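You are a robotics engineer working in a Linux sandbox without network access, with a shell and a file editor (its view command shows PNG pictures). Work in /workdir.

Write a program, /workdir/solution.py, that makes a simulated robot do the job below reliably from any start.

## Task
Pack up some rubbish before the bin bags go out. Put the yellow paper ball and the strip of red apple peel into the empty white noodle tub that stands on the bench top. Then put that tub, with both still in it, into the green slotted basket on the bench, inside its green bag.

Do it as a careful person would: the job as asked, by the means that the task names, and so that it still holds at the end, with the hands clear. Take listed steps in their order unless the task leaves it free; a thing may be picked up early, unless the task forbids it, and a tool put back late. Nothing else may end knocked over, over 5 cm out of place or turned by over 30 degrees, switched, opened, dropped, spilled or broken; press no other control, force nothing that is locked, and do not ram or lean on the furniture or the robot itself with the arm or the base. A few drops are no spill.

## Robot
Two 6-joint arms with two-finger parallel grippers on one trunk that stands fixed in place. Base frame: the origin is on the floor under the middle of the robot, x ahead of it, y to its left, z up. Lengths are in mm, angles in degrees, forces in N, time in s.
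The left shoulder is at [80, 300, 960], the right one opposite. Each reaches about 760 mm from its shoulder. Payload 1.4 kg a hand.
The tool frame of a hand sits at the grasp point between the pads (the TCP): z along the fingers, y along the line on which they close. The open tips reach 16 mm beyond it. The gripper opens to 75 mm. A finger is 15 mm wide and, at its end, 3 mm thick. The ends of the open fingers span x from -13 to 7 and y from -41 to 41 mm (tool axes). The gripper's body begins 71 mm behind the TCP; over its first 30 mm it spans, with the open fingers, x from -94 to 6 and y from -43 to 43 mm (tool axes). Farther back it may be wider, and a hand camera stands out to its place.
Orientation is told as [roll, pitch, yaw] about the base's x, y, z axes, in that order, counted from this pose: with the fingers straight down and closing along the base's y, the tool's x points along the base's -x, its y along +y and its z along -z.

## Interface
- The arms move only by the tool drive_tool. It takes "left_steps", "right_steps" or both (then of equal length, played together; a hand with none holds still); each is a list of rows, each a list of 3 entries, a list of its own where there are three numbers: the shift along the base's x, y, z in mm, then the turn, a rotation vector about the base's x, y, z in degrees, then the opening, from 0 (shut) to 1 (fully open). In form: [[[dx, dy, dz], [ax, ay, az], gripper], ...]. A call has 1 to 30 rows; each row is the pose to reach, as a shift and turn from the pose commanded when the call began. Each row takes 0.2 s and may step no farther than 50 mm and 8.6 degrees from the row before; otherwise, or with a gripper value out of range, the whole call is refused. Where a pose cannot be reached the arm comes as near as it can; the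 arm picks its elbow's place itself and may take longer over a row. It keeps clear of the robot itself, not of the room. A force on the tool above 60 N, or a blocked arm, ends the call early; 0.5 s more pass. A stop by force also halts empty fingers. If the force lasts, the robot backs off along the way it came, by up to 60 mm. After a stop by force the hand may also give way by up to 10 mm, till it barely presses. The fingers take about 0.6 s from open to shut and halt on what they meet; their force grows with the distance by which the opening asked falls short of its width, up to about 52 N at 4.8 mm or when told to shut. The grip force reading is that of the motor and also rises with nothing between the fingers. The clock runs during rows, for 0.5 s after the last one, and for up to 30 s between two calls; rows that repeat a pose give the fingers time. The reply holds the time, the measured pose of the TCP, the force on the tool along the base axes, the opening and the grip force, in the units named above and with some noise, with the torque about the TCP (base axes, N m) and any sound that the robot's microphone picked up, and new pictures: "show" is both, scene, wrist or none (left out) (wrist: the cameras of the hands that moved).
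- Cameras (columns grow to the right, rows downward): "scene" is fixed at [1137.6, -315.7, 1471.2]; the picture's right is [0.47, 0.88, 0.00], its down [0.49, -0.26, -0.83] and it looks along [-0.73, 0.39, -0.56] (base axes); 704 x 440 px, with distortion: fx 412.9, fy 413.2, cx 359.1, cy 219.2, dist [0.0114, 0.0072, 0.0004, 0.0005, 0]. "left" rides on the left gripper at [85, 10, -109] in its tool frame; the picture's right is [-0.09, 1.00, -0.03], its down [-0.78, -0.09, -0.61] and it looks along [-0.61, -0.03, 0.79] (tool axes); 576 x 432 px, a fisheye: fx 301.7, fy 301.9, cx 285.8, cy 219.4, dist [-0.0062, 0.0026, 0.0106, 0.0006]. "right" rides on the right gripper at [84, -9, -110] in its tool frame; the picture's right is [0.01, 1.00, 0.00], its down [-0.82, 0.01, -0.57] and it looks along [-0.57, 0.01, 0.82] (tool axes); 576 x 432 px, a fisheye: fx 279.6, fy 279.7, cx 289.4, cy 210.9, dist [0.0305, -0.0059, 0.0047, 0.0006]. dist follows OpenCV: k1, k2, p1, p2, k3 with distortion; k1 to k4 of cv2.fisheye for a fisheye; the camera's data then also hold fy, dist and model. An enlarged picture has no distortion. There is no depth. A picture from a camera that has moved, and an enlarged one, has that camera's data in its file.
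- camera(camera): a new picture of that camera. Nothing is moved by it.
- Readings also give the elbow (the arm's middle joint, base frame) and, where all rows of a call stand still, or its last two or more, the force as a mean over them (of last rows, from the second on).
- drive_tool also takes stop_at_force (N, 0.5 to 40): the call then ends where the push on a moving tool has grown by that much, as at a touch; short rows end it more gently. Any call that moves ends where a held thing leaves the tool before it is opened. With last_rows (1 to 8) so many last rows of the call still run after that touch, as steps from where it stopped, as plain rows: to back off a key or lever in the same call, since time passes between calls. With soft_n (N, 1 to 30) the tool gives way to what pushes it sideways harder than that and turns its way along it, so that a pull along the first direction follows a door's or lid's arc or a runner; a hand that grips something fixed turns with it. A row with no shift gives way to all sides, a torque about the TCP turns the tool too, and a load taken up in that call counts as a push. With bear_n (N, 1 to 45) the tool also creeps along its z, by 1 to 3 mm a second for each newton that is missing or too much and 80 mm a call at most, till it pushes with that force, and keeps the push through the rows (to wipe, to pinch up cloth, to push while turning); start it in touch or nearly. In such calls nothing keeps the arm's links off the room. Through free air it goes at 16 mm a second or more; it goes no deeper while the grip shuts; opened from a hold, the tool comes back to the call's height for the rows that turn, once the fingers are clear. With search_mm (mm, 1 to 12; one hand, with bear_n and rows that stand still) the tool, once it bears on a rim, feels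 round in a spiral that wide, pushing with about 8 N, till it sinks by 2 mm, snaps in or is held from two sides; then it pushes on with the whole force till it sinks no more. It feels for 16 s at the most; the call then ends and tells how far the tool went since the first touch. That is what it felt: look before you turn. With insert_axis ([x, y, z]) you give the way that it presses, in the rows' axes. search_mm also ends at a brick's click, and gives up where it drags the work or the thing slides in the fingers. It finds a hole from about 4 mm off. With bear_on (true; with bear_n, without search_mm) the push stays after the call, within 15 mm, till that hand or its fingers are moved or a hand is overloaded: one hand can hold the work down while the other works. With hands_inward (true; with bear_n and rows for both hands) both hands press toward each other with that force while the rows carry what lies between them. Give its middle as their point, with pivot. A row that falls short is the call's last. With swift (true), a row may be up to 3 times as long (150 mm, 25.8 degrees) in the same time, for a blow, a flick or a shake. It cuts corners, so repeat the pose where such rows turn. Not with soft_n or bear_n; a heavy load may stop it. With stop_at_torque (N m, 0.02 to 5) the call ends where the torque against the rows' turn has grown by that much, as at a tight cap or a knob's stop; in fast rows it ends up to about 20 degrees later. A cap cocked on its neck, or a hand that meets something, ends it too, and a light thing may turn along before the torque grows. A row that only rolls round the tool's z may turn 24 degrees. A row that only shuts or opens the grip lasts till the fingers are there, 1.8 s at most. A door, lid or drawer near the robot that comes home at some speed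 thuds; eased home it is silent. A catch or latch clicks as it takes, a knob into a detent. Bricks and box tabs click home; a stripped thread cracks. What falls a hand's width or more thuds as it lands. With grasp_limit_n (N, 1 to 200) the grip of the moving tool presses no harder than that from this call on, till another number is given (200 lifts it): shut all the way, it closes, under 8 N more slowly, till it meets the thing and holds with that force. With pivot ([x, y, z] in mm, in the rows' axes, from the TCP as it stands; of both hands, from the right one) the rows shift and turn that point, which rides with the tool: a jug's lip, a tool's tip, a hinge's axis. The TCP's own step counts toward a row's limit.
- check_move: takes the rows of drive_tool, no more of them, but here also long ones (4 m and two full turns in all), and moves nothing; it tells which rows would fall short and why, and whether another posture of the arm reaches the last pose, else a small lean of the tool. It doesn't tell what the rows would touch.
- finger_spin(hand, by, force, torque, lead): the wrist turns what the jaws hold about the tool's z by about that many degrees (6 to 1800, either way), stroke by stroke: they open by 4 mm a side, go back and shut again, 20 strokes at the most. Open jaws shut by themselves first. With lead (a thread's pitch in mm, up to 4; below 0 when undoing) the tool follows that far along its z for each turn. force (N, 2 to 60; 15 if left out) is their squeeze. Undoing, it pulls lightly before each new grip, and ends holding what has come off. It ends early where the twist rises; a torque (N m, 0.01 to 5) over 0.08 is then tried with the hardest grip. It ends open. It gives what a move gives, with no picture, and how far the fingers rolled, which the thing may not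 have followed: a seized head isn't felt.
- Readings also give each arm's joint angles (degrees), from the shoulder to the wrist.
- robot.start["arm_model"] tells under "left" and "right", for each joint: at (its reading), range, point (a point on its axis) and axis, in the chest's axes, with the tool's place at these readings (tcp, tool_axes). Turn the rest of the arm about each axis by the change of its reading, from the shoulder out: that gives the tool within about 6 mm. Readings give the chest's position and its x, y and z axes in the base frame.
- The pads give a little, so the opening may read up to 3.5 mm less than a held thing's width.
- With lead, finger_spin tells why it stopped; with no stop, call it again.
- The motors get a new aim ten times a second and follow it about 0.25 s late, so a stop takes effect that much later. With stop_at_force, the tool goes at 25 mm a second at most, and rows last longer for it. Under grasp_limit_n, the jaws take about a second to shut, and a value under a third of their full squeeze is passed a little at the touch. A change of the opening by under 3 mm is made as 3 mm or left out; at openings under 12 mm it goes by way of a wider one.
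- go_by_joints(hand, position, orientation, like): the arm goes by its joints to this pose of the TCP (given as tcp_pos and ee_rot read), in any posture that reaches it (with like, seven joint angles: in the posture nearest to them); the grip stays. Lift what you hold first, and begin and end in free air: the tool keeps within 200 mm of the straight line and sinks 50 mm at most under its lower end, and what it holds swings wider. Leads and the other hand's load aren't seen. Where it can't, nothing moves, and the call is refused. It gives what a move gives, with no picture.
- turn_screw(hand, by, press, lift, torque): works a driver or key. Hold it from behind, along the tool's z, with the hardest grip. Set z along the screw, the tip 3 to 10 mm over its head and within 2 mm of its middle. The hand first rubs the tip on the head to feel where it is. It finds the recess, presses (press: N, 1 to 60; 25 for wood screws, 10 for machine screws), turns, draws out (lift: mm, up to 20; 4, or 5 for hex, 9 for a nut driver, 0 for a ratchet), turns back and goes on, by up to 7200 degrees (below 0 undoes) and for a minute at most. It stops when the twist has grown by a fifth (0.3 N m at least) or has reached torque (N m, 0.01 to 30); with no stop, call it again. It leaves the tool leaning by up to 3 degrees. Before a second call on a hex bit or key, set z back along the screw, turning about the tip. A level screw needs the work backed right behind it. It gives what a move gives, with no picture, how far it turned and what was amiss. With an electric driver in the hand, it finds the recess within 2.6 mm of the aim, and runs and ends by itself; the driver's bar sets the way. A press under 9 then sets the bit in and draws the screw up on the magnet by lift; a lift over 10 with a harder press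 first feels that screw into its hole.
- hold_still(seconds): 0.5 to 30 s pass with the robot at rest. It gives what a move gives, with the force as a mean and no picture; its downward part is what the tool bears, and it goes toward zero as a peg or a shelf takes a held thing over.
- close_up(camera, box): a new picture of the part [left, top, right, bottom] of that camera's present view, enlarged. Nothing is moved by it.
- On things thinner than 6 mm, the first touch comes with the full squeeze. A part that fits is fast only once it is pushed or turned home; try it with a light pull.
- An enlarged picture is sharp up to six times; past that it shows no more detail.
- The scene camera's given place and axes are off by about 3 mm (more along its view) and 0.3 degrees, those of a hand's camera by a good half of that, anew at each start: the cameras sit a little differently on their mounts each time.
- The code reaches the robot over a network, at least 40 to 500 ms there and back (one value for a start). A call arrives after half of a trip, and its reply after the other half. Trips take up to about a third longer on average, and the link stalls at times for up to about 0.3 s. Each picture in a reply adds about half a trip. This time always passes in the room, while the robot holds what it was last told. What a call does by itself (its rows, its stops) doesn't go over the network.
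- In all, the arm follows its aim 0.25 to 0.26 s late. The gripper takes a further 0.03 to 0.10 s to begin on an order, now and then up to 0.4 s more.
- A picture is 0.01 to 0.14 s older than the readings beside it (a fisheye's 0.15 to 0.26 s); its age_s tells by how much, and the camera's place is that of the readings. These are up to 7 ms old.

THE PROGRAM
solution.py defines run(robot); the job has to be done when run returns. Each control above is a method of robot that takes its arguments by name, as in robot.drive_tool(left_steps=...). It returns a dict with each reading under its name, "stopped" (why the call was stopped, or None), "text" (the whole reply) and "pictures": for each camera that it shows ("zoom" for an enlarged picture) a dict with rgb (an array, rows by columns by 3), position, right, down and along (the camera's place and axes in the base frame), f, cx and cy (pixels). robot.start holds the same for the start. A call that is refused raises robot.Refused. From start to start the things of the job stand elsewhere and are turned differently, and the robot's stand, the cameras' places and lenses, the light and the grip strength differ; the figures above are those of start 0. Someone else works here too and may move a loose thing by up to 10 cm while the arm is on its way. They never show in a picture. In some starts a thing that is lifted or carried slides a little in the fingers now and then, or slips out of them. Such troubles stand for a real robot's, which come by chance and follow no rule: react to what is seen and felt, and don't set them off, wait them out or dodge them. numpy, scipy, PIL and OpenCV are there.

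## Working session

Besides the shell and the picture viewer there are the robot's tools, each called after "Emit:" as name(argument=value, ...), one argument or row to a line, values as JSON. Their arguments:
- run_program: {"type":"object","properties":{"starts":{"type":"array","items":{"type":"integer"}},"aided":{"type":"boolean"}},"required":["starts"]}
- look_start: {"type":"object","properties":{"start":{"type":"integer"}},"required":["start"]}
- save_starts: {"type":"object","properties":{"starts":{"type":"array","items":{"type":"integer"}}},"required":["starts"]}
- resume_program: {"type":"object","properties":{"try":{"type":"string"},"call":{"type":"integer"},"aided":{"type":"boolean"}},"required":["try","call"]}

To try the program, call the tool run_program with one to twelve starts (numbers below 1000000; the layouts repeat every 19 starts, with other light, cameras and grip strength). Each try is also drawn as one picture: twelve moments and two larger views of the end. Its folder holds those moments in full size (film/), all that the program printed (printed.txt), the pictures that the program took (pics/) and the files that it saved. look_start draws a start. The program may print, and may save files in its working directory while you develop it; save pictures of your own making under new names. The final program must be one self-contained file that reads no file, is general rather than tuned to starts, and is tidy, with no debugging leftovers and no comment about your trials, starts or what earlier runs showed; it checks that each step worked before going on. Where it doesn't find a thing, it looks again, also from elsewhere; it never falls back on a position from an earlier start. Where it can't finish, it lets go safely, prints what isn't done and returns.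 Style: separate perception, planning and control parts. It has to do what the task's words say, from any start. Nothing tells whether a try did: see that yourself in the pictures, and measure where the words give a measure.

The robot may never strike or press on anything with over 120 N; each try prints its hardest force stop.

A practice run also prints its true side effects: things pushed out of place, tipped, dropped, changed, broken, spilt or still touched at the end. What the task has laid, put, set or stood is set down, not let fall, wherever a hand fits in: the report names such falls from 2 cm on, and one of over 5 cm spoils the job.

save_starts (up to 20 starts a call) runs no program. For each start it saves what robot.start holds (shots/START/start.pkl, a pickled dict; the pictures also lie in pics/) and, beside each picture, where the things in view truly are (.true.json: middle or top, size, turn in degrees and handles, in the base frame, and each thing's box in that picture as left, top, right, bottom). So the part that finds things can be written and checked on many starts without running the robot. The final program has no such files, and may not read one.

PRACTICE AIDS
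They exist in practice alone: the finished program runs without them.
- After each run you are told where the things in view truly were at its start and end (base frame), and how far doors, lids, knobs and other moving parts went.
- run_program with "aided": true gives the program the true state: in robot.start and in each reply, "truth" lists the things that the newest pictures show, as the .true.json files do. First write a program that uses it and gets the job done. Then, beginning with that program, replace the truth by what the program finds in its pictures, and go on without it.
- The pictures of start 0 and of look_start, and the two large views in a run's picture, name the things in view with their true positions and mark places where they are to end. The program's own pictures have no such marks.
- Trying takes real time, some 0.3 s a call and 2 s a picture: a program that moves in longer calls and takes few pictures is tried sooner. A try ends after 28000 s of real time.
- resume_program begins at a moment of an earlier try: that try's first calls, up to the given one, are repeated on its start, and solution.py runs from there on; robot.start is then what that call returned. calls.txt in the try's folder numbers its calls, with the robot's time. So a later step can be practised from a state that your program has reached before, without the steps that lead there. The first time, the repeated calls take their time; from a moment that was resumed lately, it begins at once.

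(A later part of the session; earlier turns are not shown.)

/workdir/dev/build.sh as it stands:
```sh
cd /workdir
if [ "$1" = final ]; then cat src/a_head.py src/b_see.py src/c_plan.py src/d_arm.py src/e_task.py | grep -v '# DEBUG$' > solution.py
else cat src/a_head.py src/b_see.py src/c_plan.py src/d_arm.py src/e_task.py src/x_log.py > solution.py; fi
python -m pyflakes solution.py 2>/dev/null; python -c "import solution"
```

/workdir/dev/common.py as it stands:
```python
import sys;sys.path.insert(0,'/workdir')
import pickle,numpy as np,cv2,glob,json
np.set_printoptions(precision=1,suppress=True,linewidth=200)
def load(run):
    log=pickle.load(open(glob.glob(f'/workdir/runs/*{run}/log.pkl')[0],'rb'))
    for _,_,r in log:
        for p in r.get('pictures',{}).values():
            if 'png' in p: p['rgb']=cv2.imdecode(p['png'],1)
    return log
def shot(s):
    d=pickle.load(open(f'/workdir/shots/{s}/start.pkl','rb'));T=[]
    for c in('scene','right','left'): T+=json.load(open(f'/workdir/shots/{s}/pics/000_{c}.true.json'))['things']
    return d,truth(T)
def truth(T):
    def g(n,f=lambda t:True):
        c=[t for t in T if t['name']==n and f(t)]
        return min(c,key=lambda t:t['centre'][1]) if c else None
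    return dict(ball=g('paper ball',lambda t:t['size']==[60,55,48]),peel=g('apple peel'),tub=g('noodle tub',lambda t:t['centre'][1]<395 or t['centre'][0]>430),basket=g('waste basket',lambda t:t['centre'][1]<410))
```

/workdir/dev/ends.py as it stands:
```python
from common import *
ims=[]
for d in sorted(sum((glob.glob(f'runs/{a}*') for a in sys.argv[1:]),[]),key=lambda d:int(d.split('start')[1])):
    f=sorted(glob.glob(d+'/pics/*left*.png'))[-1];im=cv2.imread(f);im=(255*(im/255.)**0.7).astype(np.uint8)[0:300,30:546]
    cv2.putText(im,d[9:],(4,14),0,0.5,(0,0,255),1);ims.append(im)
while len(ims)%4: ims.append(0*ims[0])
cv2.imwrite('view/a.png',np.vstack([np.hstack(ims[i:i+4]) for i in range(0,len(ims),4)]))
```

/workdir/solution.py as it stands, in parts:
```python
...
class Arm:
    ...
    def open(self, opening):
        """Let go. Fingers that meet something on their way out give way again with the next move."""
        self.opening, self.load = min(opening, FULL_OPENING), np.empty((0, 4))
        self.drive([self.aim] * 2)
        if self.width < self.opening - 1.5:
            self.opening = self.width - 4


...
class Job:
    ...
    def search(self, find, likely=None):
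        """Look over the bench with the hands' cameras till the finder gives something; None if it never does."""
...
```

Emit:
run_program(
  starts=[31,49,85,58,37],
  aided=true,
)

```text
start 31: the program ran to its end; ended at 224 s after 134 calls; force stops 0; side effects: none; picture: runs/045_start31/film.png
truly, at the start (base frame, mm): paper ball middle [646.0, -160.0, 791.0], turned -127.0 degrees; noodle tub middle [407.0, 55.0, 810.0], turned -142.0 degrees; apple peel middle [422.0, -84.0, 773.0], turned -147.0 degrees; waste basket middle [471.0, 264.0, 873.0], turned 42.0 degrees; black bin's bag drawstring middle [293.0, 504.0, 936.0]; black bin's bag middle [292.0, 501.0, 913.0]; black waste bin middle [290.0, 506.0, 887.0], turned 42.0 degrees; noodle tub middle [291.0, 498.0, 816.0], turned 83.0 degrees; greasy napkin middle [292.0, 497.0, 807.0], turned 167.0 degrees; green basket's bag drawstring middle [471.0, 273.0, 909.0]; green basket's bag middle [469.0, 265.0, 906.0]; waste basket middle [574.0, 521.0, 873.0], turned 42.0 degrees; paper ball middle [690.0, -65.0, 789.0], turned -25.0 degrees; fresh bag drawstring middle [-27.0, 727.0, 780.0]
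truly, at the end (base frame, mm): paper ball middle [452.0, 254.0, 836.0], turned -46.0 degrees; noodle tub middle [474.0, 260.0, 850.0], turned -116.0 degrees; apple peel middle [467.0, 271.0, 809.0], turned -35.0 degrees; waste basket middle [470.0, 265.0, 873.0], turned 43.0 degrees; black bin's bag drawstring middle [293.0, 504.0, 936.0]; green basket's bag drawstring middle [467.0, 264.0, 921.0]; black bin's bag middle [292.0, 501.0, 913.0]; green basket's bag middle [467.0, 266.0, 893.0]; black waste bin middle [290.0, 506.0, 887.0], turned 42.0 degrees; noodle tub middle [291.0, 498.0, 816.0], turned 83.0 degrees; waste basket middle [574.0, 521.0, 873.0], turned 42.0 degrees
truly, parts that move: spray bottle trigger turns from 0 (shut) to 20 (open) degrees: -0 at the start, -0 to -0 on the way, -0 at the end

start 49: the program ran to its end; ended at 170 s after 105 calls; force stops 0; side effects: none; picture: runs/045_start49/film.png
truly, at the start (base frame, mm): paper ball middle [670.0, -35.0, 786.0], turned -107.0 degrees; noodle tub middle [497.0, 118.0, 805.0], turned -40.0 degrees; apple peel middle [415.0, 48.0, 768.0], turned -147.0 degrees; waste basket middle [540.0, 350.0, 868.0], turned 42.0 degrees; green basket's bag middle [539.0, 351.0, 901.0]; green basket's bag drawstring middle [541.0, 359.0, 904.0]; black bin's bag middle [365.0, 590.0, 908.0]; black waste bin middle [362.0, 594.0, 882.0], turned 42.0 degrees; black bin's bag drawstring middle [366.0, 593.0, 931.0]; outer folded bag strip middle [688.0, 187.0, 774.0], its own corners [[569.0, 161.0, 763.0], [648.0, 71.0, 763.0], [728.0, 143.0, 763.0], [648.0, 232.0, 763.0]], 37% lying open; bin bag roll middle [703.0, 200.0, 781.0], turned -48.0 degrees; inner folded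 bag strip middle [702.0, 200.0, 779.0], its own corners [[649.0, 233.0, 763.0], [729.0, 143.0, 763.0], [745.0, 157.0, 763.0], [665.0, 247.0, 763.0]], 15% lying open
truly, at the end (base frame, mm): paper ball middle [518.0, 337.0, 830.0], turned -47.0 degrees; noodle tub middle [540.0, 341.0, 845.0], turned 1.0 degrees; apple peel middle [551.0, 340.0, 810.0], turned -69.0 degrees; waste basket middle [540.0, 350.0, 868.0], turned 42.0 degrees; green basket's bag drawstring middle [536.0, 348.0, 916.0]; green basket's bag middle [536.0, 351.0, 888.0]; black bin's bag drawstring middle [366.0, 593.0, 931.0]; black bin's bag middle [365.0, 590.0, 908.0]; black waste bin middle [362.0, 594.0, 882.0], turned 42.0 degrees
truly, parts that move: spray bottle trigger turns from 0 (shut) to 20 (open) degrees: -0 at the start, -0 to -0 on the way, -0 at the end

start 85: the program ran to its end; ended at 177 s after 100 calls; force stops 0; side effects: none; picture: runs/045_start85/film.png
truly, at the start (base frame, mm): paper ball middle [639.0, -202.0, 790.0], turned -146.0 degrees; noodle tub middle [444.0, 0.0, 809.0], turned 67.0 degrees; apple peel middle [526.0, -125.0, 772.0], turned 153.0 degrees; waste basket middle [501.0, 271.0, 872.0], turned 47.0 degrees; green basket's bag middle [499.0, 271.0, 905.0]; green basket's bag drawstring middle [501.0, 280.0, 905.0]; black bin's bag middle [304.0, 493.0, 912.0]; black waste bin middle [301.0, 498.0, 886.0], turned 47.0 degrees; black bin's bag drawstring middle [305.0, 496.0, 935.0]; outer folded bag strip middle [662.0, 121.0, 778.0], its own corners [[546.0, 85.0, 767.0], [634.0, 3.0, 767.0], [707.0, 81.0, 767.0], [619.0, 163.0, 767.0]], 37% lying open; bin bag roll middle [676.0, 136.0, 785.0], turned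 -43.0 degrees; inner folded bag strip middle [676.0, 136.0, 783.0], its own corners [[620.0, 163.0, 767.0], [707.0, 82.0, 767.0], [722.0, 97.0, 767.0], [634.0, 179.0, 767.0]], 15% lying open; waste basket middle [584.0, 535.0, 872.0], turned 47.0 degrees; paper ball middle [745.0, -40.0, 788.0], turned -21.0 degrees
truly, at the end (base frame, mm): paper ball middle [506.0, 263.0, 832.0], turned -77.0 degrees; noodle tub middle [502.0, 270.0, 845.0], turned 104.0 degrees; apple peel middle [489.0, 284.0, 805.0], turned -132.0 degrees; waste basket middle [501.0, 271.0, 872.0], turned 47.0 degrees; black bin's bag drawstring middle [305.0, 496.0, 935.0]; black bin's bag middle [304.0, 493.0, 912.0]; green basket's bag drawstring middle [495.0, 273.0, 919.0]; black waste bin middle [301.0, 498.0, 886.0], turned 47.0 degrees; green basket's bag middle [497.0, 272.0, 891.0]; noodle tub middle [304.0, 490.0, 815.0], turned 87.0 degrees
truly, parts that move: spray bottle trigger turns from 0 (shut) to 20 (open) degrees: -0 at the start, -0 to -0 on the way, -0 at the end

start 58: the program ran to its end; ended at 234 s after 121 calls; force stops 0; side effects: none; picture: runs/045_start58/film.png
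truly, at the start (base frame, mm): paper ball middle [624.0, -26.0, 790.0], turned -125.0 degrees; noodle tub middle [447.0, 133.0, 809.0], turned -178.0 degrees; apple peel middle [462.0, -55.0, 772.0], turned -40.0 degrees; waste basket middle [550.0, 353.0, 872.0], turned 42.0 degrees; green basket's bag middle [548.0, 354.0, 905.0]; green basket's bag drawstring middle [550.0, 362.0, 908.0]; black bin's bag middle [372.0, 591.0, 912.0]; black waste bin middle [370.0, 596.0, 886.0], turned 42.0 degrees; black bin's bag drawstring middle [373.0, 594.0, 935.0]; outer folded bag strip middle [698.0, 191.0, 778.0], its own corners [[580.0, 164.0, 767.0], [660.0, 75.0, 767.0], [739.0, 147.0, 767.0], [659.0, 236.0, 767.0]], 37% lying open; bin bag roll middle [713.0, 204.0, 785.0], turned -48.0 degrees; inner folded bag strip middle [713.0, 204.0, 783.0], its own corners [[659.0, 236.0, 767.0], [740.0, 147.0, 767.0], [756.0, 162.0, 767.0], [675.0, 251.0, 767.0]], 15% lying open
truly, at the end (base frame, mm): paper ball middle [534.0, 339.0, 823.0], turned -160.0 degrees; noodle tub middle [550.0, 354.0, 834.0], turned -154.0 degrees; apple peel middle [519.0, 364.0, 797.0], turned 58.0 degrees; waste basket middle [550.0, 354.0, 872.0], turned 42.0 degrees; green basket's bag drawstring middle [548.0, 360.0, 918.0]; black bin's bag drawstring middle [373.0, 594.0, 935.0]; green basket's bag middle [547.0, 355.0, 891.0]; black bin's bag middle [372.0, 591.0, 912.0]; black waste bin middle [370.0, 596.0, 886.0], turned 42.0 degrees
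truly, parts that move: spray bottle trigger turns from 0 (shut) to 20 (open) degrees: -0 at the start, -0 to -0 on the way, -0 at the end

start 37: the program ran to its end; ended at 195 s after 95 calls; force stops 0; side effects: none; picture: runs/045_start37/film.png
truly, at the start (base frame, mm): paper ball middle [535.0, -186.0, 791.0], turned -68.0 degrees; noodle tub middle [432.0, 22.0, 809.0], turned -159.0 degrees; apple peel middle [526.0, -59.0, 772.0], turned -151.0 degrees; waste basket middle [512.0, 254.0, 872.0], turned 43.0 degrees; black bin's bag middle [333.0, 491.0, 912.0]; black waste bin middle [330.0, 495.0, 887.0], turned 43.0 degrees; black bin's bag drawstring middle [333.0, 494.0, 935.0]; green basket's bag middle [510.0, 255.0, 905.0]; green basket's bag drawstring middle [513.0, 263.0, 906.0]; waste basket middle [615.0, 511.0, 872.0], turned 43.0 degrees; paper ball middle [731.0, -75.0, 788.0], turned -25.0 degrees; outer folded bag strip middle [661.0, 92.0, 779.0], its own corners [[543.0, 65.0, 767.0], [624.0, -24.0, 767.0], [703.0, 49.0, 767.0], [621.0, 137.0, 767.0]], 37% lying open; bin bag roll middle [676.0, 106.0, 786.0], turned -47.0 degrees; inner folded bag strip middle [676.0, 106.0, 783.0], its own corners [[622.0, 138.0, 767.0], [703.0, 49.0, 767.0], [719.0, 64.0, 768.0], [638.0, 152.0, 768.0]], 15% lying open; spray bottle middle [740.0, 378.0, 902.0], turned -147.0 degrees
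truly, at the end (base frame, mm): paper ball middle [486.0, 254.0, 826.0], turned 93.0 degrees; noodle tub middle [508.0, 253.0, 839.0], turned -119.0 degrees; apple peel middle [514.0, 248.0, 803.0], turned -86.0 degrees; waste basket middle [510.0, 256.0, 872.0], turned 43.0 degrees; black bin's bag drawstring middle [333.0, 494.0, 935.0]; black bin's bag middle [333.0, 491.0, 912.0]; green basket's bag drawstring middle [506.0, 259.0, 919.0]; black waste bin middle [330.0, 495.0, 887.0], turned 43.0 degrees; green basket's bag middle [507.0, 257.0, 891.0]
truly, parts that move: spray bottle trigger turns from 0 (shut) to 20 (open) degrees: -0 at the start, -0 to -0 on the way, -0 at the end
```

```bash
cd /workdir && sh dev/build.sh final; for d in runs/045_*; do echo == $d; grep -E "^sight (right|left)|Setback|FAULT|^Done|^Not done" $d/out.txt | sed -E 's/^sight (.)[a-z]+ .*\] /\1/' | cut -c1-70 | paste -s -d'|' ; done
```

```text
== runs/045_start31
FAULT moved the yellow paper ball [ 58.8 -10.9  -0. ] after 1 looks|r0.86|r0.84|r0.79|r0.93|FAULT moved the apple peel [-46.2  63.   -0. ] after 1 looks|r0.93|r0.96|r0.98|Setback: the apple peel doesn't show in the tub.|r0.98|FAULT moved tub [-69.2  35.   -0. ] after 1 looks|l0.47|FAULT-HANDLED tub gone|l0.86|l1.0|l1.0|l0.91|Not done: the apple peel wasn't seen in the tub
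== runs/045_start37
FAULT moved the yellow paper ball [45.9 85.2 -0. ] after 0 looks|r0.91|r0.76|r1.0|FAULT moved the apple peel [54.5 81.  -0. ] after 1 looks|FAULT moved tub [13.4 86.9 -0. ] after 0 looks|r0.87|r0.97|r0.8|r0.98|FAULT moved tub [-11.9  56.4  -0. ] after 0 looks|l0.69|l1.0|l0.99|l0.94|Done.
== runs/045_start49
FAULT moved the yellow paper ball [77.  48.3 -0. ] after 2 looks|FAULT moved tub [31.2 75.  -0. ] after 1 looks|r0.71|r0.74|r0.83|r0.71|r1.0|FAULT moved the apple peel [-52.2  72.2  -0. ] after 1 looks|r0.96|r0.77|r1.0|FAULT moved tub [-29.1  59.3  -0. ] after 1 looks|l0.7|l1.0|l0.91|Done.
== runs/045_start58
FAULT moved the yellow paper ball [ 93.2 -15.7  -0. ] after 2 looks|Setback: the yellow paper ball isn't where it was.|FAULT moved tub [18.3 56.1 -0. ] after 1 looks|r0.76|r0.87|r0.6|r0.84|FAULT moved the apple peel [ 50.9 -33.2  -0. ] after 1 looks|r0.8|r0.76|Setback: the right arm was stopped in row 4 (right hand): the held thi|r0.77|FAULT moved tub [-25.8  71.6  -0. ] after 1 looks|l0.21|FAULT-HANDLED tub gone|l0.83|l0.98|l1.0|l0.94|Done.
== runs/045_start85
FAULT moved the yellow paper ball [ 39.5 -43.5  -0. ] after 0 looks|r0.86|r0.56|r1.0|FAULT moved the apple peel [-50.3 -36.4  -0. ] after 2 looks|FAULT moved tub [-29.8  64.3  -0. ] after 1 looks|r0.71|r0.76|r0.81|r0.56|r0.98|FAULT moved tub [-52.  -34.4  -0. ] after 1 looks|l0.83|l0.93|l0.91|Done.
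```

```bash
cd /workdir && sh dev/build.sh final && grep -n -E "DEBUG|truth|FAULT|pickle|_pk" solution.py; wc -l solution.py; awk 'length>130' solution.py | wc -l; python - <<'X'
import ast,re,os,random
src=open('solution.py').read();t=ast.parse(src)
names=[n.name for n in ast.walk(t) if isinstance(n,(ast.FunctionDef,ast.ClassDef))]
names+=[x.id for n in t.body if isinstance(n,ast.Assign) for tg in n.targets for x in ast.walk(tg) if isinstance(x,ast.Name)]
print('unused',[n for n in set(names) if len(re.findall(r'\b'+n+r'\b',src))<2])
used={int(re.search(r'start(\d+)',d)[1]) for d in os.listdir('runs')}
print([s for s in (428977,814651,767701,400253,931774,255106,573318,690441,118263,347920,862535,504187) if s in used])
X
sed -n '/def frame_tub/,/def line_up_with_tub/p' solution.py
```

```text
1786 solution.py
0
unused []
[]
    def frame_tub(self, arm, pose):
        """Look at the tub from a stand-off to a pose at it. If part of it is hidden, aim again at where it shows."""
        aimed_at = self.on_bench(arm, self.tub)
        for _ in range(3):
            self.travel(arm, arm.plan.stand_off(pose, aimed_at + 55 * UP, 260))
            seen = self.sight_tub(arm, arm.look(), 7)
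            if seen.share > 0.8 or np.linalg.norm(seen.foot - aimed_at) < 15:
                break
            self.tub = aimed_at = seen.foot
        return seen

    def gauge_by_tub(self, arm, pose):
        """Find the tub from a stand-off to a pose at it, and tell whether it is still in its place.

        As it stands upright on the bench, it also shows how the hand is really turned and how high the arm reads the bench.
        """
        expected, seen = self.on_bench(arm, self.tub), self.frame_tub(arm, pose)
        righting = levelling(seen.axis)
        skew = righting @ arm.kin.skew
        if seen.share < 0.6 or np.linalg.norm(turn_between(np.eye(3), skew)) > self.MOST_SKEW:
            arm.kin.skew = np.eye(3)
            raise Trouble("the tub doesn't show clearly")
        self.tub = arm.pose.p + righting @ (seen.foot - arm.pose.p)
        if np.linalg.norm(self.tub - expected) > 30:
            return False
        arm.kin.skew, self.bench_as_read[arm] = skew, self.tub[2]
        self.overview.note_bench(self.tub[2])
        return True

    def line_up_with_tub(self, arm, plan):
```

Emit:
run_program(
  starts=[428977,814651,767701,400253,931774,255106,573318,690441,118263,347920,862535,504187],
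)

```text
start 428977: the program ran to its end; ended at 226 s after 117 calls; force stops 0; side effects: none; picture: runs/046_start428977/film.png
truly, at the start (base frame, mm): paper ball middle [700.0, -309.0, 783.0], turned 127.0 degrees; noodle tub middle [619.0, -183.0, 802.0], turned 116.0 degrees; apple peel middle [523.0, -237.0, 764.0], turned -68.0 degrees; waste basket middle [595.0, 167.0, 864.0], turned 42.0 degrees; black bin's bag middle [420.0, 405.0, 904.0]; black waste bin middle [418.0, 409.0, 879.0], turned 44.0 degrees; black bin's bag drawstring middle [421.0, 408.0, 927.0]; noodle tub middle [419.0, 403.0, 806.0], turned 84.0 degrees; green basket's bag middle [593.0, 167.0, 898.0]; green basket's bag drawstring middle [596.0, 176.0, 900.0]; waste basket middle [700.0, 423.0, 864.0], turned 42.0 degrees; outer folded bag strip middle [744.0, 4.0, 771.0], its own corners [[625.0, -23.0, 759.0], [705.0, -111.0, 759.0], [785.0, -40.0, 760.0], [704.0, 49.0, 760.0]], 37% lying open; bin bag roll middle [758.0, 18.0, 778.0], turned -48.0 degrees; inner folded bag strip middle [758.0, 18.0, 775.0], its own corners [[704.0, 50.0, 760.0], [785.0, -39.0, 760.0], [801.0, -25.0, 760.0], [720.0, 64.0, 760.0]], 15% lying open
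truly, at the end (base frame, mm): paper ball middle [590.0, 199.0, 816.0], turned 158.0 degrees; noodle tub middle [590.0, 188.0, 834.0], turned 147.0 degrees; apple peel middle [557.0, 206.0, 798.0], turned -131.0 degrees; waste basket middle [592.0, 185.0, 864.0], turned 44.0 degrees; black bin's bag drawstring middle [421.0, 408.0, 927.0]; black bin's bag middle [420.0, 405.0, 904.0]; black waste bin middle [418.0, 409.0, 879.0], turned 44.0 degrees; noodle tub middle [419.0, 403.0, 806.0], turned 84.0 degrees; green basket's bag drawstring middle [592.0, 198.0, 910.0]; green basket's bag middle [591.0, 186.0, 885.0]
truly, parts that move: spray bottle trigger turns from 0 (shut) to 20 (open) degrees: -0 at the start, -0 to -0 on the way, -0 at the end
Done.

start 814651: the program ran to its end; ended at 142 s after 80 calls; force stops 0; side effects: none; picture: runs/046_start814651/film.png
truly, at the start (base frame, mm): paper ball middle [639.0, -25.0, 775.0], turned 34.0 degrees; noodle tub middle [484.0, -17.0, 794.0], turned 58.0 degrees; apple peel middle [598.0, -210.0, 757.0], turned -144.0 degrees; waste basket middle [528.0, 300.0, 857.0], turned 49.0 degrees; black bin's bag middle [322.0, 514.0, 897.0]; black waste bin middle [319.0, 518.0, 871.0], turned 49.0 degrees; black bin's bag drawstring middle [322.0, 517.0, 920.0]; green basket's bag middle [526.0, 300.0, 890.0]; green basket's bag drawstring middle [527.0, 309.0, 893.0]; waste basket middle [599.0, 568.0, 857.0], turned 49.0 degrees; outer folded bag strip middle [696.0, 158.0, 763.0], its own corners [[581.0, 116.0, 752.0], [673.0, 38.0, 752.0], [742.0, 119.0, 752.0], [651.0, 197.0, 752.0]], 37% lying open; bin bag roll middle [709.0, 173.0, 770.0], turned -41.0 degrees; inner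 folded bag strip middle [709.0, 173.0, 768.0], its own corners [[651.0, 198.0, 752.0], [743.0, 120.0, 752.0], [757.0, 136.0, 753.0], [665.0, 214.0, 753.0]], 15% lying open
truly, at the end (base frame, mm): paper ball middle [519.0, 311.0, 809.0], turned 127.0 degrees; noodle tub middle [528.0, 302.0, 829.0], turned 103.0 degrees; apple peel middle [552.0, 303.0, 791.0], turned -79.0 degrees; waste basket middle [527.0, 304.0, 857.0], turned 50.0 degrees; black bin's bag drawstring middle [322.0, 517.0, 920.0]; black bin's bag middle [322.0, 514.0, 897.0]; green basket's bag drawstring middle [524.0, 309.0, 903.0]; black waste bin middle [319.0, 518.0, 871.0], turned 49.0 degrees; green basket's bag middle [523.0, 305.0, 876.0]
truly, parts that move: spray bottle trigger turns from 0 (shut) to 20 (open) degrees: -0 at the start, -0 to -0 on the way, -0 at the end
Done.

start 767701: the program ran to its end; ended at 146 s after 82 calls; force stops 0; side effects: none; picture: runs/046_start767701/film.png
truly, at the start (base frame, mm): paper ball middle [670.0, -171.0, 791.0], turned 0.0 degrees; noodle tub middle [494.0, 68.0, 810.0], turned 87.0 degrees; apple peel middle [612.0, -99.0, 772.0], turned -32.0 degrees; waste basket middle [585.0, 315.0, 872.0], turned 43.0 degrees; black bin's bag middle [403.0, 550.0, 912.0]; black waste bin middle [400.0, 555.0, 887.0], turned 43.0 degrees; black bin's bag drawstring middle [403.0, 553.0, 936.0]; green basket's bag middle [584.0, 316.0, 906.0]; green basket's bag drawstring middle [585.0, 325.0, 908.0]
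truly, at the end (base frame, mm): paper ball middle [573.0, 323.0, 822.0], turned 102.0 degrees; noodle tub middle [585.0, 313.0, 843.0], turned 120.0 degrees; apple peel middle [604.0, 312.0, 805.0], turned 52.0 degrees; waste basket middle [585.0, 316.0, 872.0], turned 44.0 degrees; black bin's bag drawstring middle [403.0, 553.0, 936.0]; black bin's bag middle [403.0, 550.0, 912.0]; green basket's bag drawstring middle [581.0, 316.0, 922.0]; black waste bin middle [400.0, 555.0, 887.0], turned 43.0 degrees; green basket's bag middle [581.0, 316.0, 891.0]
truly, parts that move: spray bottle trigger turns from 0 (shut) to 20 (open) degrees: -0 at the start, -0 to -0 on the way, -0 at the end
Done.

start 400253: the program ran to its end; ended at 154 s after 81 calls; force stops 0; side effects: none; picture: runs/046_start400253/film.png
truly, at the start (base frame, mm): paper ball middle [535.0, -186.0, 791.0], turned -68.0 degrees; noodle tub middle [432.0, 22.0, 809.0], turned -159.0 degrees; apple peel middle [526.0, -59.0, 772.0], turned -151.0 degrees; waste basket middle [512.0, 254.0, 872.0], turned 43.0 degrees; black bin's bag middle [333.0, 491.0, 912.0]; black waste bin middle [330.0, 495.0, 887.0], turned 43.0 degrees; black bin's bag drawstring middle [333.0, 494.0, 935.0]; green basket's bag middle [510.0, 255.0, 905.0]; green basket's bag drawstring middle [512.0, 263.0, 907.0]; waste basket middle [615.0, 511.0, 872.0], turned 43.0 degrees; paper ball middle [731.0, -75.0, 788.0], turned -25.0 degrees; outer folded bag strip middle [661.0, 92.0, 779.0], its own corners [[543.0, 65.0, 767.0], [624.0, -24.0, 767.0], [703.0, 49.0, 767.0], [621.0, 137.0, 767.0]], 37% lying open; bin bag roll middle [676.0, 106.0, 786.0], turned -47.0 degrees; inner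 folded bag strip middle [676.0, 106.0, 783.0], its own corners [[622.0, 138.0, 767.0], [703.0, 49.0, 767.0], [719.0, 64.0, 768.0], [638.0, 152.0, 768.0]], 15% lying open; spray bottle middle [740.0, 378.0, 902.0], turned -147.0 degrees
truly, at the end (base frame, mm): paper ball middle [499.0, 255.0, 828.0], turned 91.0 degrees; noodle tub middle [510.0, 245.0, 848.0], turned -92.0 degrees; apple peel middle [527.0, 256.0, 805.0], turned -63.0 degrees; waste basket middle [512.0, 254.0, 872.0], turned 43.0 degrees; black bin's bag drawstring middle [333.0, 494.0, 935.0]; black bin's bag middle [333.0, 491.0, 912.0]; green basket's bag drawstring middle [506.0, 253.0, 921.0]; black waste bin middle [330.0, 495.0, 887.0], turned 43.0 degrees; green basket's bag middle [507.0, 255.0, 891.0]
truly, parts that move: spray bottle trigger turns from 0 (shut) to 20 (open) degrees: -0 at the start, -0 to -0 on the way, -0 at the end
Done.

start 931774: the program ran to its end; ended at 198 s after 100 calls; force stops 0; side effects: none; picture: runs/046_start931774/film.png
truly, at the start (base frame, mm): paper ball middle [700.0, -309.0, 783.0], turned 127.0 degrees; noodle tub middle [619.0, -183.0, 802.0], turned 116.0 degrees; apple peel middle [523.0, -237.0, 764.0], turned -68.0 degrees; waste basket middle [595.0, 167.0, 864.0], turned 42.0 degrees; black bin's bag middle [417.0, 405.0, 904.0]; black waste bin middle [415.0, 409.0, 879.0], turned 42.0 degrees; black bin's bag drawstring middle [418.0, 408.0, 928.0]; green basket's bag middle [593.0, 167.0, 898.0]; green basket's bag drawstring middle [596.0, 176.0, 900.0]; waste basket middle [700.0, 423.0, 864.0], turned 42.0 degrees; outer folded bag strip middle [744.0, 4.0, 771.0], its own corners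 [[625.0, -23.0, 759.0], [705.0, -111.0, 759.0], [785.0, -40.0, 760.0], [704.0, 49.0, 760.0]], 37% lying open; bin bag roll middle [758.0, 18.0, 778.0], turned -48.0 degrees; inner folded bag strip middle [758.0, 18.0, 775.0], its own corners [[704.0, 50.0, 760.0], [785.0, -39.0, 760.0], [801.0, -25.0, 760.0], [720.0, 64.0, 760.0]], 15% lying open
truly, at the end (base frame, mm): paper ball middle [590.0, 166.0, 824.0], turned 147.0 degrees; noodle tub middle [599.0, 168.0, 839.0], turned 132.0 degrees; apple peel middle [573.0, 184.0, 798.0], turned -139.0 degrees; waste basket middle [596.0, 170.0, 864.0], turned 42.0 degrees; black bin's bag drawstring middle [418.0, 408.0, 928.0]; black bin's bag middle [417.0, 405.0, 904.0]; black waste bin middle [415.0, 409.0, 879.0], turned 42.0 degrees; green basket's bag drawstring middle [597.0, 176.0, 906.0]; green basket's bag middle [594.0, 171.0, 884.0]
truly, parts that move: spray bottle trigger turns from 0 (shut) to 20 (open) degrees: -0 at the start, -0 to -0 on the way, -0 at the end
Done.

start 255106: the program ran to its end; ended at 156 s after 90 calls; force stops 0; side effects: none; picture: runs/046_start255106/film.png
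truly, at the start (base frame, mm): paper ball middle [646.0, -160.0, 791.0], turned -127.0 degrees; noodle tub middle [407.0, 55.0, 810.0], turned -142.0 degrees; apple peel middle [422.0, -84.0, 773.0], turned -147.0 degrees; waste basket middle [471.0, 264.0, 873.0], turned 42.0 degrees; black bin's bag drawstring middle [293.0, 504.0, 936.0]; black bin's bag middle [292.0, 501.0, 913.0]; black waste bin middle [290.0, 506.0, 887.0], turned 42.0 degrees; noodle tub middle [291.0, 498.0, 816.0], turned 83.0 degrees; greasy napkin middle [292.0, 497.0, 807.0], turned 167.0 degrees; green basket's bag drawstring middle [471.0, 273.0, 909.0]; green basket's bag middle [469.0, 265.0, 906.0]; waste basket middle [574.0, 521.0, 873.0], turned 42.0 degrees; paper ball middle [690.0, -65.0, 789.0], turned -25.0 degrees; fresh bag drawstring middle [-27.0, 727.0, 780.0]
truly, at the end (base frame, mm): paper ball middle [458.0, 247.0, 837.0], turned -62.0 degrees; noodle tub middle [475.0, 260.0, 849.0], turned -113.0 degrees; apple peel middle [445.0, 269.0, 810.0], turned -119.0 degrees; waste basket middle [471.0, 264.0, 873.0], turned 42.0 degrees; black bin's bag drawstring middle [293.0, 504.0, 936.0]; green basket's bag drawstring middle [466.0, 264.0, 921.0]; black bin's bag middle [292.0, 501.0, 913.0]; green basket's bag middle [467.0, 265.0, 892.0]; black waste bin middle [290.0, 506.0, 887.0], turned 42.0 degrees; noodle tub middle [291.0, 498.0, 816.0], turned 83.0 degrees; waste basket middle [574.0, 521.0, 873.0], turned 42.0 degrees
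truly, parts that move: spray bottle trigger turns from 0 (shut) to 20 (open) degrees: -0 at the start, -0 to -0 on the way, -0 at the end
Done.

start 573318: the program ran to its end; ended at 148 s after 98 calls; force stops 0; side effects: none; picture: runs/046_start573318/film.png
truly, at the start (base frame, mm): paper ball middle [646.0, -160.0, 791.0], turned -127.0 degrees; noodle tub middle [407.0, 55.0, 810.0], turned -142.0 degrees; apple peel middle [422.0, -84.0, 773.0], turned -147.0 degrees; waste basket middle [471.0, 264.0, 873.0], turned 42.0 degrees; black bin's bag drawstring middle [293.0, 504.0, 936.0]; black bin's bag middle [292.0, 501.0, 913.0]; black waste bin middle [290.0, 506.0, 887.0], turned 42.0 degrees; noodle tub middle [291.0, 498.0, 816.0], turned 83.0 degrees; greasy napkin middle [292.0, 497.0, 807.0], turned 167.0 degrees; green basket's bag drawstring middle [471.0, 273.0, 909.0]; green basket's bag middle [469.0, 265.0, 906.0]; waste basket middle [574.0, 521.0, 873.0], turned 42.0 degrees; paper ball middle [690.0, -65.0, 789.0], turned -25.0 degrees; fresh bag drawstring middle [-27.0, 727.0, 780.0]
truly, at the end (base frame, mm): paper ball middle [456.0, 250.0, 832.0], turned -33.0 degrees; noodle tub middle [477.0, 252.0, 846.0], turned -117.0 degrees; apple peel middle [458.0, 276.0, 805.0], turned -153.0 degrees; waste basket middle [474.0, 258.0, 873.0], turned 41.0 degrees; black bin's bag drawstring middle [293.0, 504.0, 936.0]; green basket's bag drawstring middle [468.0, 254.0, 925.0]; black bin's bag middle [292.0, 501.0, 913.0]; green basket's bag middle [470.0, 258.0, 893.0]; black waste bin middle [290.0, 506.0, 887.0], turned 42.0 degrees; waste basket middle [574.0, 521.0, 873.0], turned 42.0 degrees
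truly, parts that move: spray bottle trigger turns from 0 (shut) to 20 (open) degrees: -0 at the start, -0 to -0 on the way, -0 at the end
Setback: the right arm was stopped in row 4 (right hand): the held thing left the tool; the commanded pose is now the measured one.
Done.

start 690441: the program ran to its end; ended at 175 s after 91 calls; force stops 0; side effects: none; picture: runs/046_start690441/film.png
truly, at the start (base frame, mm): paper ball middle [667.0, -192.0, 784.0], turned -10.0 degrees; noodle tub middle [466.0, 57.0, 803.0], turned -34.0 degrees; apple peel middle [570.0, -241.0, 766.0], turned -175.0 degrees; waste basket middle [543.0, 267.0, 865.0], turned 39.0 degrees; black bin's bag middle [379.0, 515.0, 905.0]; black waste bin middle [376.0, 520.0, 880.0], turned 39.0 degrees; black bin's bag drawstring middle [380.0, 518.0, 929.0]; green basket's bag middle [541.0, 268.0, 899.0]; green basket's bag drawstring middle [544.0, 276.0, 901.0]; waste basket middle [661.0, 518.0, 865.0], turned 39.0 degrees; paper ball middle [742.0, -74.0, 781.0], turned -29.0 degrees; outer folded bag strip middle [682.0, 97.0, 772.0], its own corners [[562.0, 77.0, 760.0], [638.0, -16.0, 760.0], [721.0, 51.0, 761.0], [645.0, 144.0, 761.0]], 37% lying open; bin bag roll middle [698.0, 110.0, 779.0], turned -51.0 degrees; inner folded bag strip middle [698.0, 110.0, 776.0], its own corners [[646.0, 145.0, 760.0], [721.0, 52.0, 761.0], [738.0, 65.0, 761.0], [662.0, 158.0, 761.0]], 15% lying open
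truly, at the end (base frame, mm): paper ball middle [523.0, 284.0, 808.0], turned 103.0 degrees; noodle tub middle [540.0, 276.0, 825.0], turned -7.0 degrees; apple peel middle [528.0, 251.0, 793.0], turned -150.0 degrees; waste basket middle [542.0, 276.0, 865.0], turned 40.0 degrees; black bin's bag drawstring middle [380.0, 518.0, 929.0]; black bin's bag middle [379.0, 515.0, 905.0]; green basket's bag drawstring middle [541.0, 285.0, 908.0]; black waste bin middle [376.0, 520.0, 880.0], turned 39.0 degrees; green basket's bag middle [541.0, 277.0, 885.0]
truly, parts that move: spray bottle trigger turns from 0 (shut) to 20 (open) degrees: -0 at the start, -0 to -0 on the way, -0 at the end
Done.

start 118263: the program ran to its end; ended at 146 s after 83 calls; force stops 0; side effects: none; picture: runs/046_start118263/film.png
truly, at the start (base frame, mm): paper ball middle [639.0, -25.0, 775.0], turned 34.0 degrees; noodle tub middle [484.0, -17.0, 794.0], turned 58.0 degrees; apple peel middle [598.0, -210.0, 757.0], turned -144.0 degrees; waste basket middle [528.0, 300.0, 857.0], turned 49.0 degrees; black bin's bag middle [322.0, 514.0, 897.0]; black waste bin middle [319.0, 518.0, 871.0], turned 49.0 degrees; black bin's bag drawstring middle [322.0, 517.0, 920.0]; green basket's bag middle [526.0, 300.0, 890.0]; green basket's bag drawstring middle [527.0, 309.0, 893.0]; waste basket middle [599.0, 568.0, 857.0], turned 49.0 degrees; outer folded bag strip middle [696.0, 158.0, 763.0], its own corners [[581.0, 116.0, 752.0], [673.0, 38.0, 752.0], [742.0, 119.0, 752.0], [651.0, 197.0, 752.0]], 37% lying open; bin bag roll middle [709.0, 173.0, 770.0], turned -41.0 degrees; inner folded bag strip middle [709.0, 173.0, 768.0], its own corners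 [[651.0, 198.0, 752.0], [743.0, 120.0, 752.0], [757.0, 136.0, 753.0], [665.0, 214.0, 753.0]], 15% lying open
truly, at the end (base frame, mm): paper ball middle [543.0, 299.0, 802.0], turned 46.0 degrees; noodle tub middle [528.0, 298.0, 820.0], turned 101.0 degrees; apple peel middle [519.0, 324.0, 776.0], turned -176.0 degrees; waste basket middle [528.0, 300.0, 857.0], turned 49.0 degrees; black bin's bag drawstring middle [322.0, 517.0, 920.0]; black bin's bag middle [322.0, 514.0, 897.0]; green basket's bag drawstring middle [524.0, 304.0, 905.0]; black waste bin middle [319.0, 518.0, 871.0], turned 49.0 degrees; green basket's bag middle [525.0, 301.0, 876.0]
truly, parts that move: spray bottle trigger turns from 0 (shut) to 20 (open) degrees: -0 at the start, -0 to -0 on the way, -0 at the end
Done.

start 347920: the program ran to its end; ended at 158 s after 81 calls; force stops 0; side effects: none; picture: runs/046_start347920/film.png
truly, at the start (base frame, mm): paper ball middle [670.0, -35.0, 786.0], turned -107.0 degrees; noodle tub middle [497.0, 118.0, 805.0], turned -40.0 degrees; apple peel middle [415.0, 48.0, 768.0], turned -147.0 degrees; waste basket middle [540.0, 350.0, 868.0], turned 42.0 degrees; green basket's bag middle [539.0, 351.0, 901.0]; green basket's bag drawstring middle [541.0, 359.0, 904.0]; black bin's bag middle [365.0, 590.0, 908.0]; black waste bin middle [362.0, 594.0, 882.0], turned 42.0 degrees; black bin's bag drawstring middle [366.0, 593.0, 931.0]; outer folded bag strip middle [688.0, 187.0, 774.0], its own corners [[569.0, 161.0, 763.0], [648.0, 71.0, 763.0], [728.0, 143.0, 763.0], [648.0, 232.0, 763.0]], 37% lying open; bin bag roll middle [703.0, 200.0, 781.0], turned -48.0 degrees; inner folded bag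 strip middle [702.0, 200.0, 779.0], its own corners [[649.0, 233.0, 763.0], [729.0, 143.0, 763.0], [745.0, 157.0, 763.0], [665.0, 247.0, 763.0]], 15% lying open
truly, at the end (base frame, mm): paper ball middle [552.0, 332.0, 830.0], turned -58.0 degrees; noodle tub middle [534.0, 345.0, 841.0], turned -9.0 degrees; apple peel middle [517.0, 367.0, 798.0], turned -147.0 degrees; waste basket middle [535.0, 352.0, 868.0], turned 42.0 degrees; green basket's bag drawstring middle [533.0, 349.0, 917.0]; green basket's bag middle [532.0, 352.0, 886.0]; black bin's bag drawstring middle [366.0, 593.0, 931.0]; black bin's bag middle [365.0, 590.0, 908.0]; black waste bin middle [362.0, 594.0, 882.0], turned 42.0 degrees
truly, parts that move: spray bottle trigger turns from 0 (shut) to 20 (open) degrees: -0 at the start, -0 to -0 on the way, -0 at the end
Done.

start 862535: the program ran to its end; ended at 152 s after 87 calls; force stops 0; side effects: none; picture: runs/046_start862535/film.png
truly, at the start (base frame, mm): paper ball middle [670.0, -35.0, 786.0], turned -107.0 degrees; noodle tub middle [497.0, 118.0, 805.0], turned -40.0 degrees; apple peel middle [415.0, 48.0, 768.0], turned -147.0 degrees; waste basket middle [540.0, 350.0, 868.0], turned 42.0 degrees; green basket's bag middle [539.0, 351.0, 901.0]; green basket's bag drawstring middle [541.0, 359.0, 904.0]; black bin's bag middle [365.0, 590.0, 908.0]; black waste bin middle [362.0, 594.0, 882.0], turned 42.0 degrees; black bin's bag drawstring middle [366.0, 593.0, 931.0]; outer folded bag strip middle [688.0, 187.0, 774.0], its own corners [[569.0, 161.0, 763.0], [648.0, 71.0, 763.0], [728.0, 143.0, 763.0], [648.0, 232.0, 763.0]], 37% lying open; bin bag roll middle [703.0, 200.0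, 781.0], turned -48.0 degrees; inner folded bag strip middle [702.0, 200.0, 779.0], its own corners [[649.0, 233.0, 763.0], [729.0, 143.0, 763.0], [745.0, 157.0, 763.0], [665.0, 247.0, 763.0]], 15% lying open
truly, at the end (base frame, mm): paper ball middle [519.0, 347.0, 829.0], turned -50.0 degrees; noodle tub middle [537.0, 344.0, 846.0], turned -8.0 degrees; apple peel middle [537.0, 364.0, 801.0], turned -3.0 degrees; waste basket middle [540.0, 350.0, 868.0], turned 42.0 degrees; green basket's bag drawstring middle [532.0, 351.0, 920.0]; green basket's bag middle [536.0, 351.0, 887.0]; black bin's bag drawstring middle [366.0, 593.0, 931.0]; black bin's bag middle [365.0, 590.0, 908.0]; black waste bin middle [362.0, 594.0, 882.0], turned 42.0 degrees
truly, parts that move: spray bottle trigger turns from 0 (shut) to 20 (open) degrees: -0 at the start, -0 to -0 on the way, -0 at the end
Done.

start 504187: the program ran to its end; ended at 159 s after 83 calls; force stops 0; side effects: none; picture: runs/046_start504187/film.png
truly, at the start (base frame, mm): paper ball middle [523.0, -118.0, 787.0], turned -93.0 degrees; noodle tub middle [428.0, 19.0, 806.0], turned -148.0 degrees; apple peel middle [553.0, -202.0, 768.0], turned -54.0 degrees; waste basket middle [532.0, 303.0, 868.0], turned 40.0 degrees; green basket's bag middle [530.0, 304.0, 902.0]; green basket's bag drawstring middle [533.0, 312.0, 904.0]; black bin's bag middle [365.0, 549.0, 908.0]; black waste bin middle [363.0, 553.0, 883.0], turned 40.0 degrees; black bin's bag drawstring middle [366.0, 551.0, 932.0]; outer folded bag strip middle [673.0, 135.0, 775.0], its own corners [[553.0, 113.0, 763.0], [630.0, 21.0, 763.0], [712.0, 89.0, 764.0], [636.0, 181.0, 764.0]],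 37% lying open; bin bag roll middle [689.0, 147.0, 782.0], turned -50.0 degrees; inner folded bag strip middle [689.0, 147.0, 779.0], its own corners [[636.0, 182.0, 763.0], [713.0, 89.0, 764.0], [730.0, 103.0, 764.0], [653.0, 195.0, 764.0]], 15% lying open; waste basket middle [647.0, 555.0, 868.0], turned 40.0 degrees; paper ball middle [735.0, -36.0, 783.0], turned -28.0 degrees
truly, at the end (base frame, mm): paper ball middle [553.0, 310.0, 810.0], turned -99.0 degrees; noodle tub middle [534.0, 307.0, 827.0], turned -104.0 degrees; apple peel middle [502.0, 323.0, 799.0], turned 66.0 degrees; waste basket middle [538.0, 307.0, 868.0], turned 43.0 degrees; black bin's bag drawstring middle [366.0, 551.0, 932.0]; green basket's bag drawstring middle [536.0, 320.0, 910.0]; black bin's bag middle [365.0, 549.0, 908.0]; green basket's bag middle [536.0, 308.0, 888.0]; black waste bin middle [363.0, 553.0, 883.0], turned 40.0 degrees; noodle tub middle [364.0, 545.0, 812.0], turned 80.0 degrees
truly, parts that move: spray bottle trigger turns from 0 (shut) to 20 (open) degrees: -0 at the start, -0 to -0 on the way, -0 at the end
Done.
```

```bash
cd /workdir && cp solution.py old/final_046.py && cmp solution.py runs/046_start504187/solution.py && echo same; python dev/ends.py 046 && python -c "
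import cv2;i=cv2.imread('view/a.png');cv2.imwrite('view/ends046.png',cv2.resize(i,None,fx=0.8,fy=0.8,interpolation=cv2.INTER_AREA))
i=cv2.imread('runs/046_start573318/film.png');cv2.imwrite('view/slip046.png',i[:600])"; sed -n 14,28p runs/046_start573318/calls.txt | paste -s -d'|'
```

```text
same
14 14.1 s camera|15 16.0 s drive_tool|16 16.1 s camera|17 19.4 s drive_tool|18 21.2 s drive_tool|19 24.7 s drive_tool|20 24.8 s camera|21 26.5 s drive_tool|22 26.6 s camera|23 29.2 s drive_tool|24 29.3 s camera|25 32.3 s drive_tool|26 34.5 s drive_tool|27 36.7 s drive_tool|28 37.9 s drive_tool
```

View /workdir/view/ends046.png

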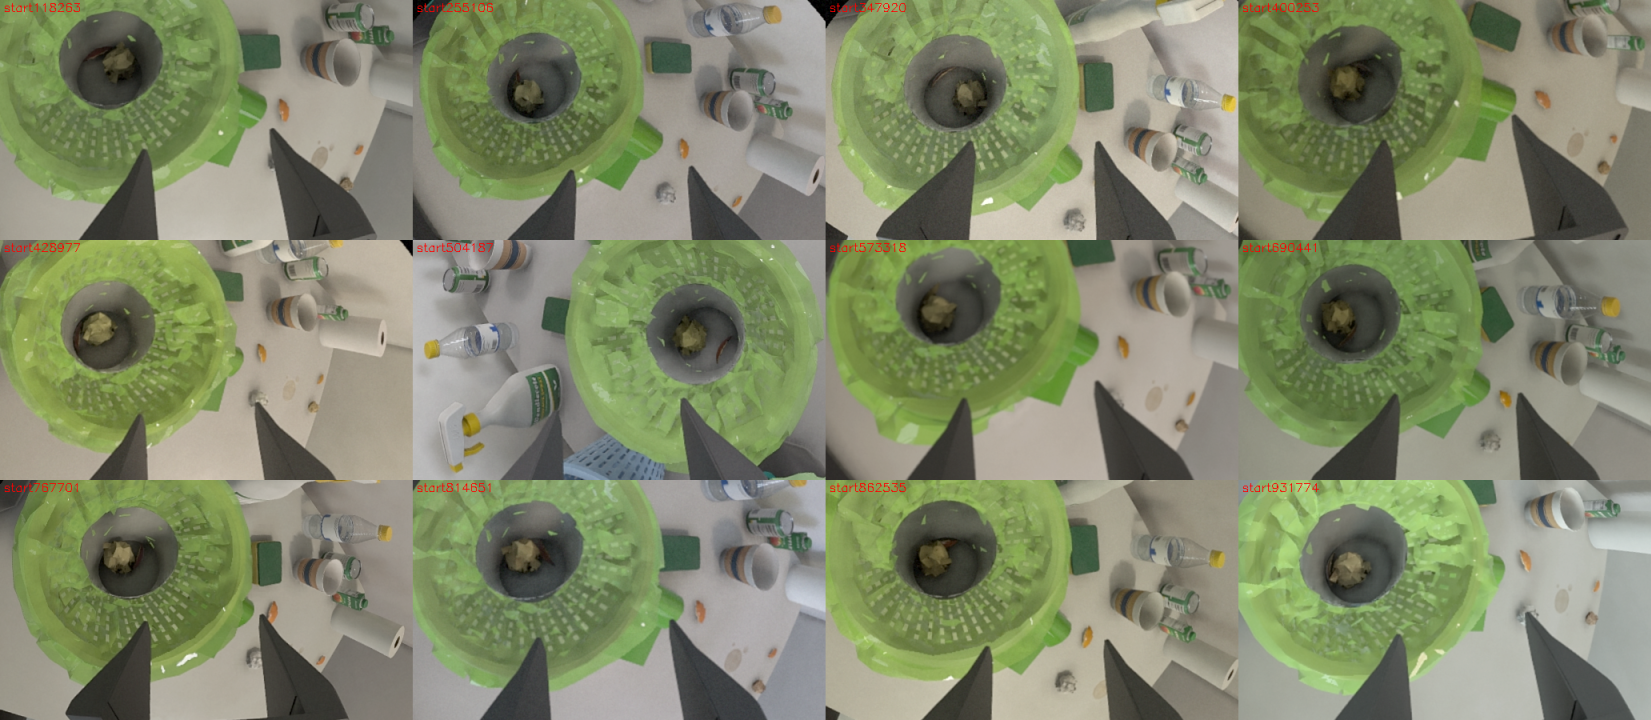

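View /workdir/view/slip046.png

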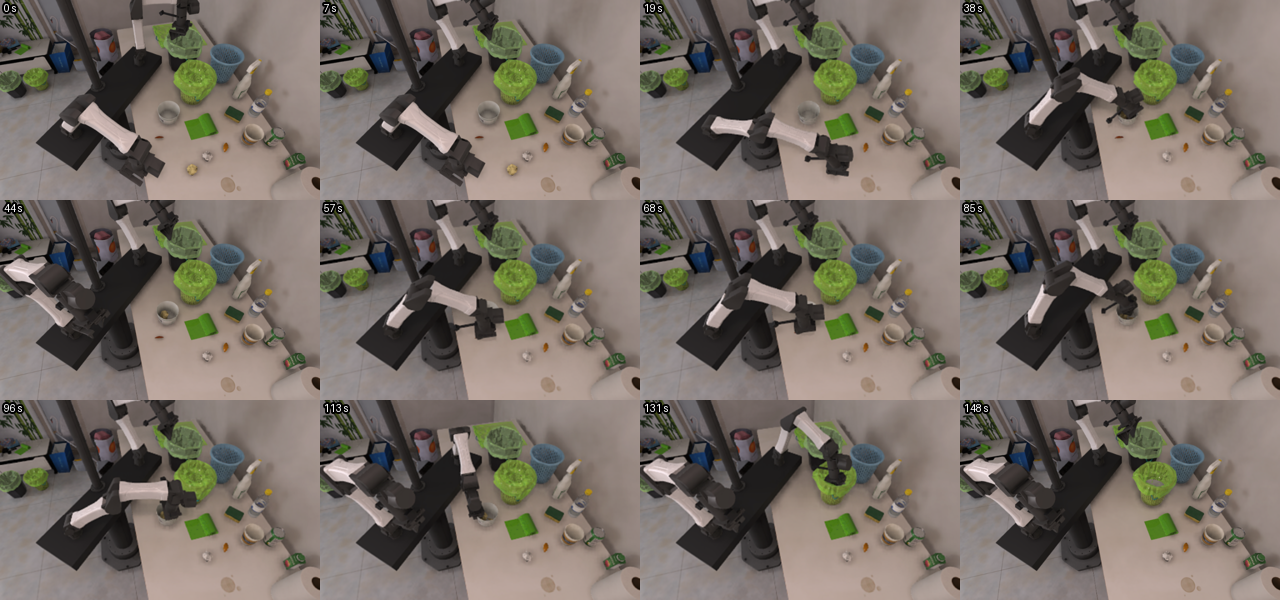

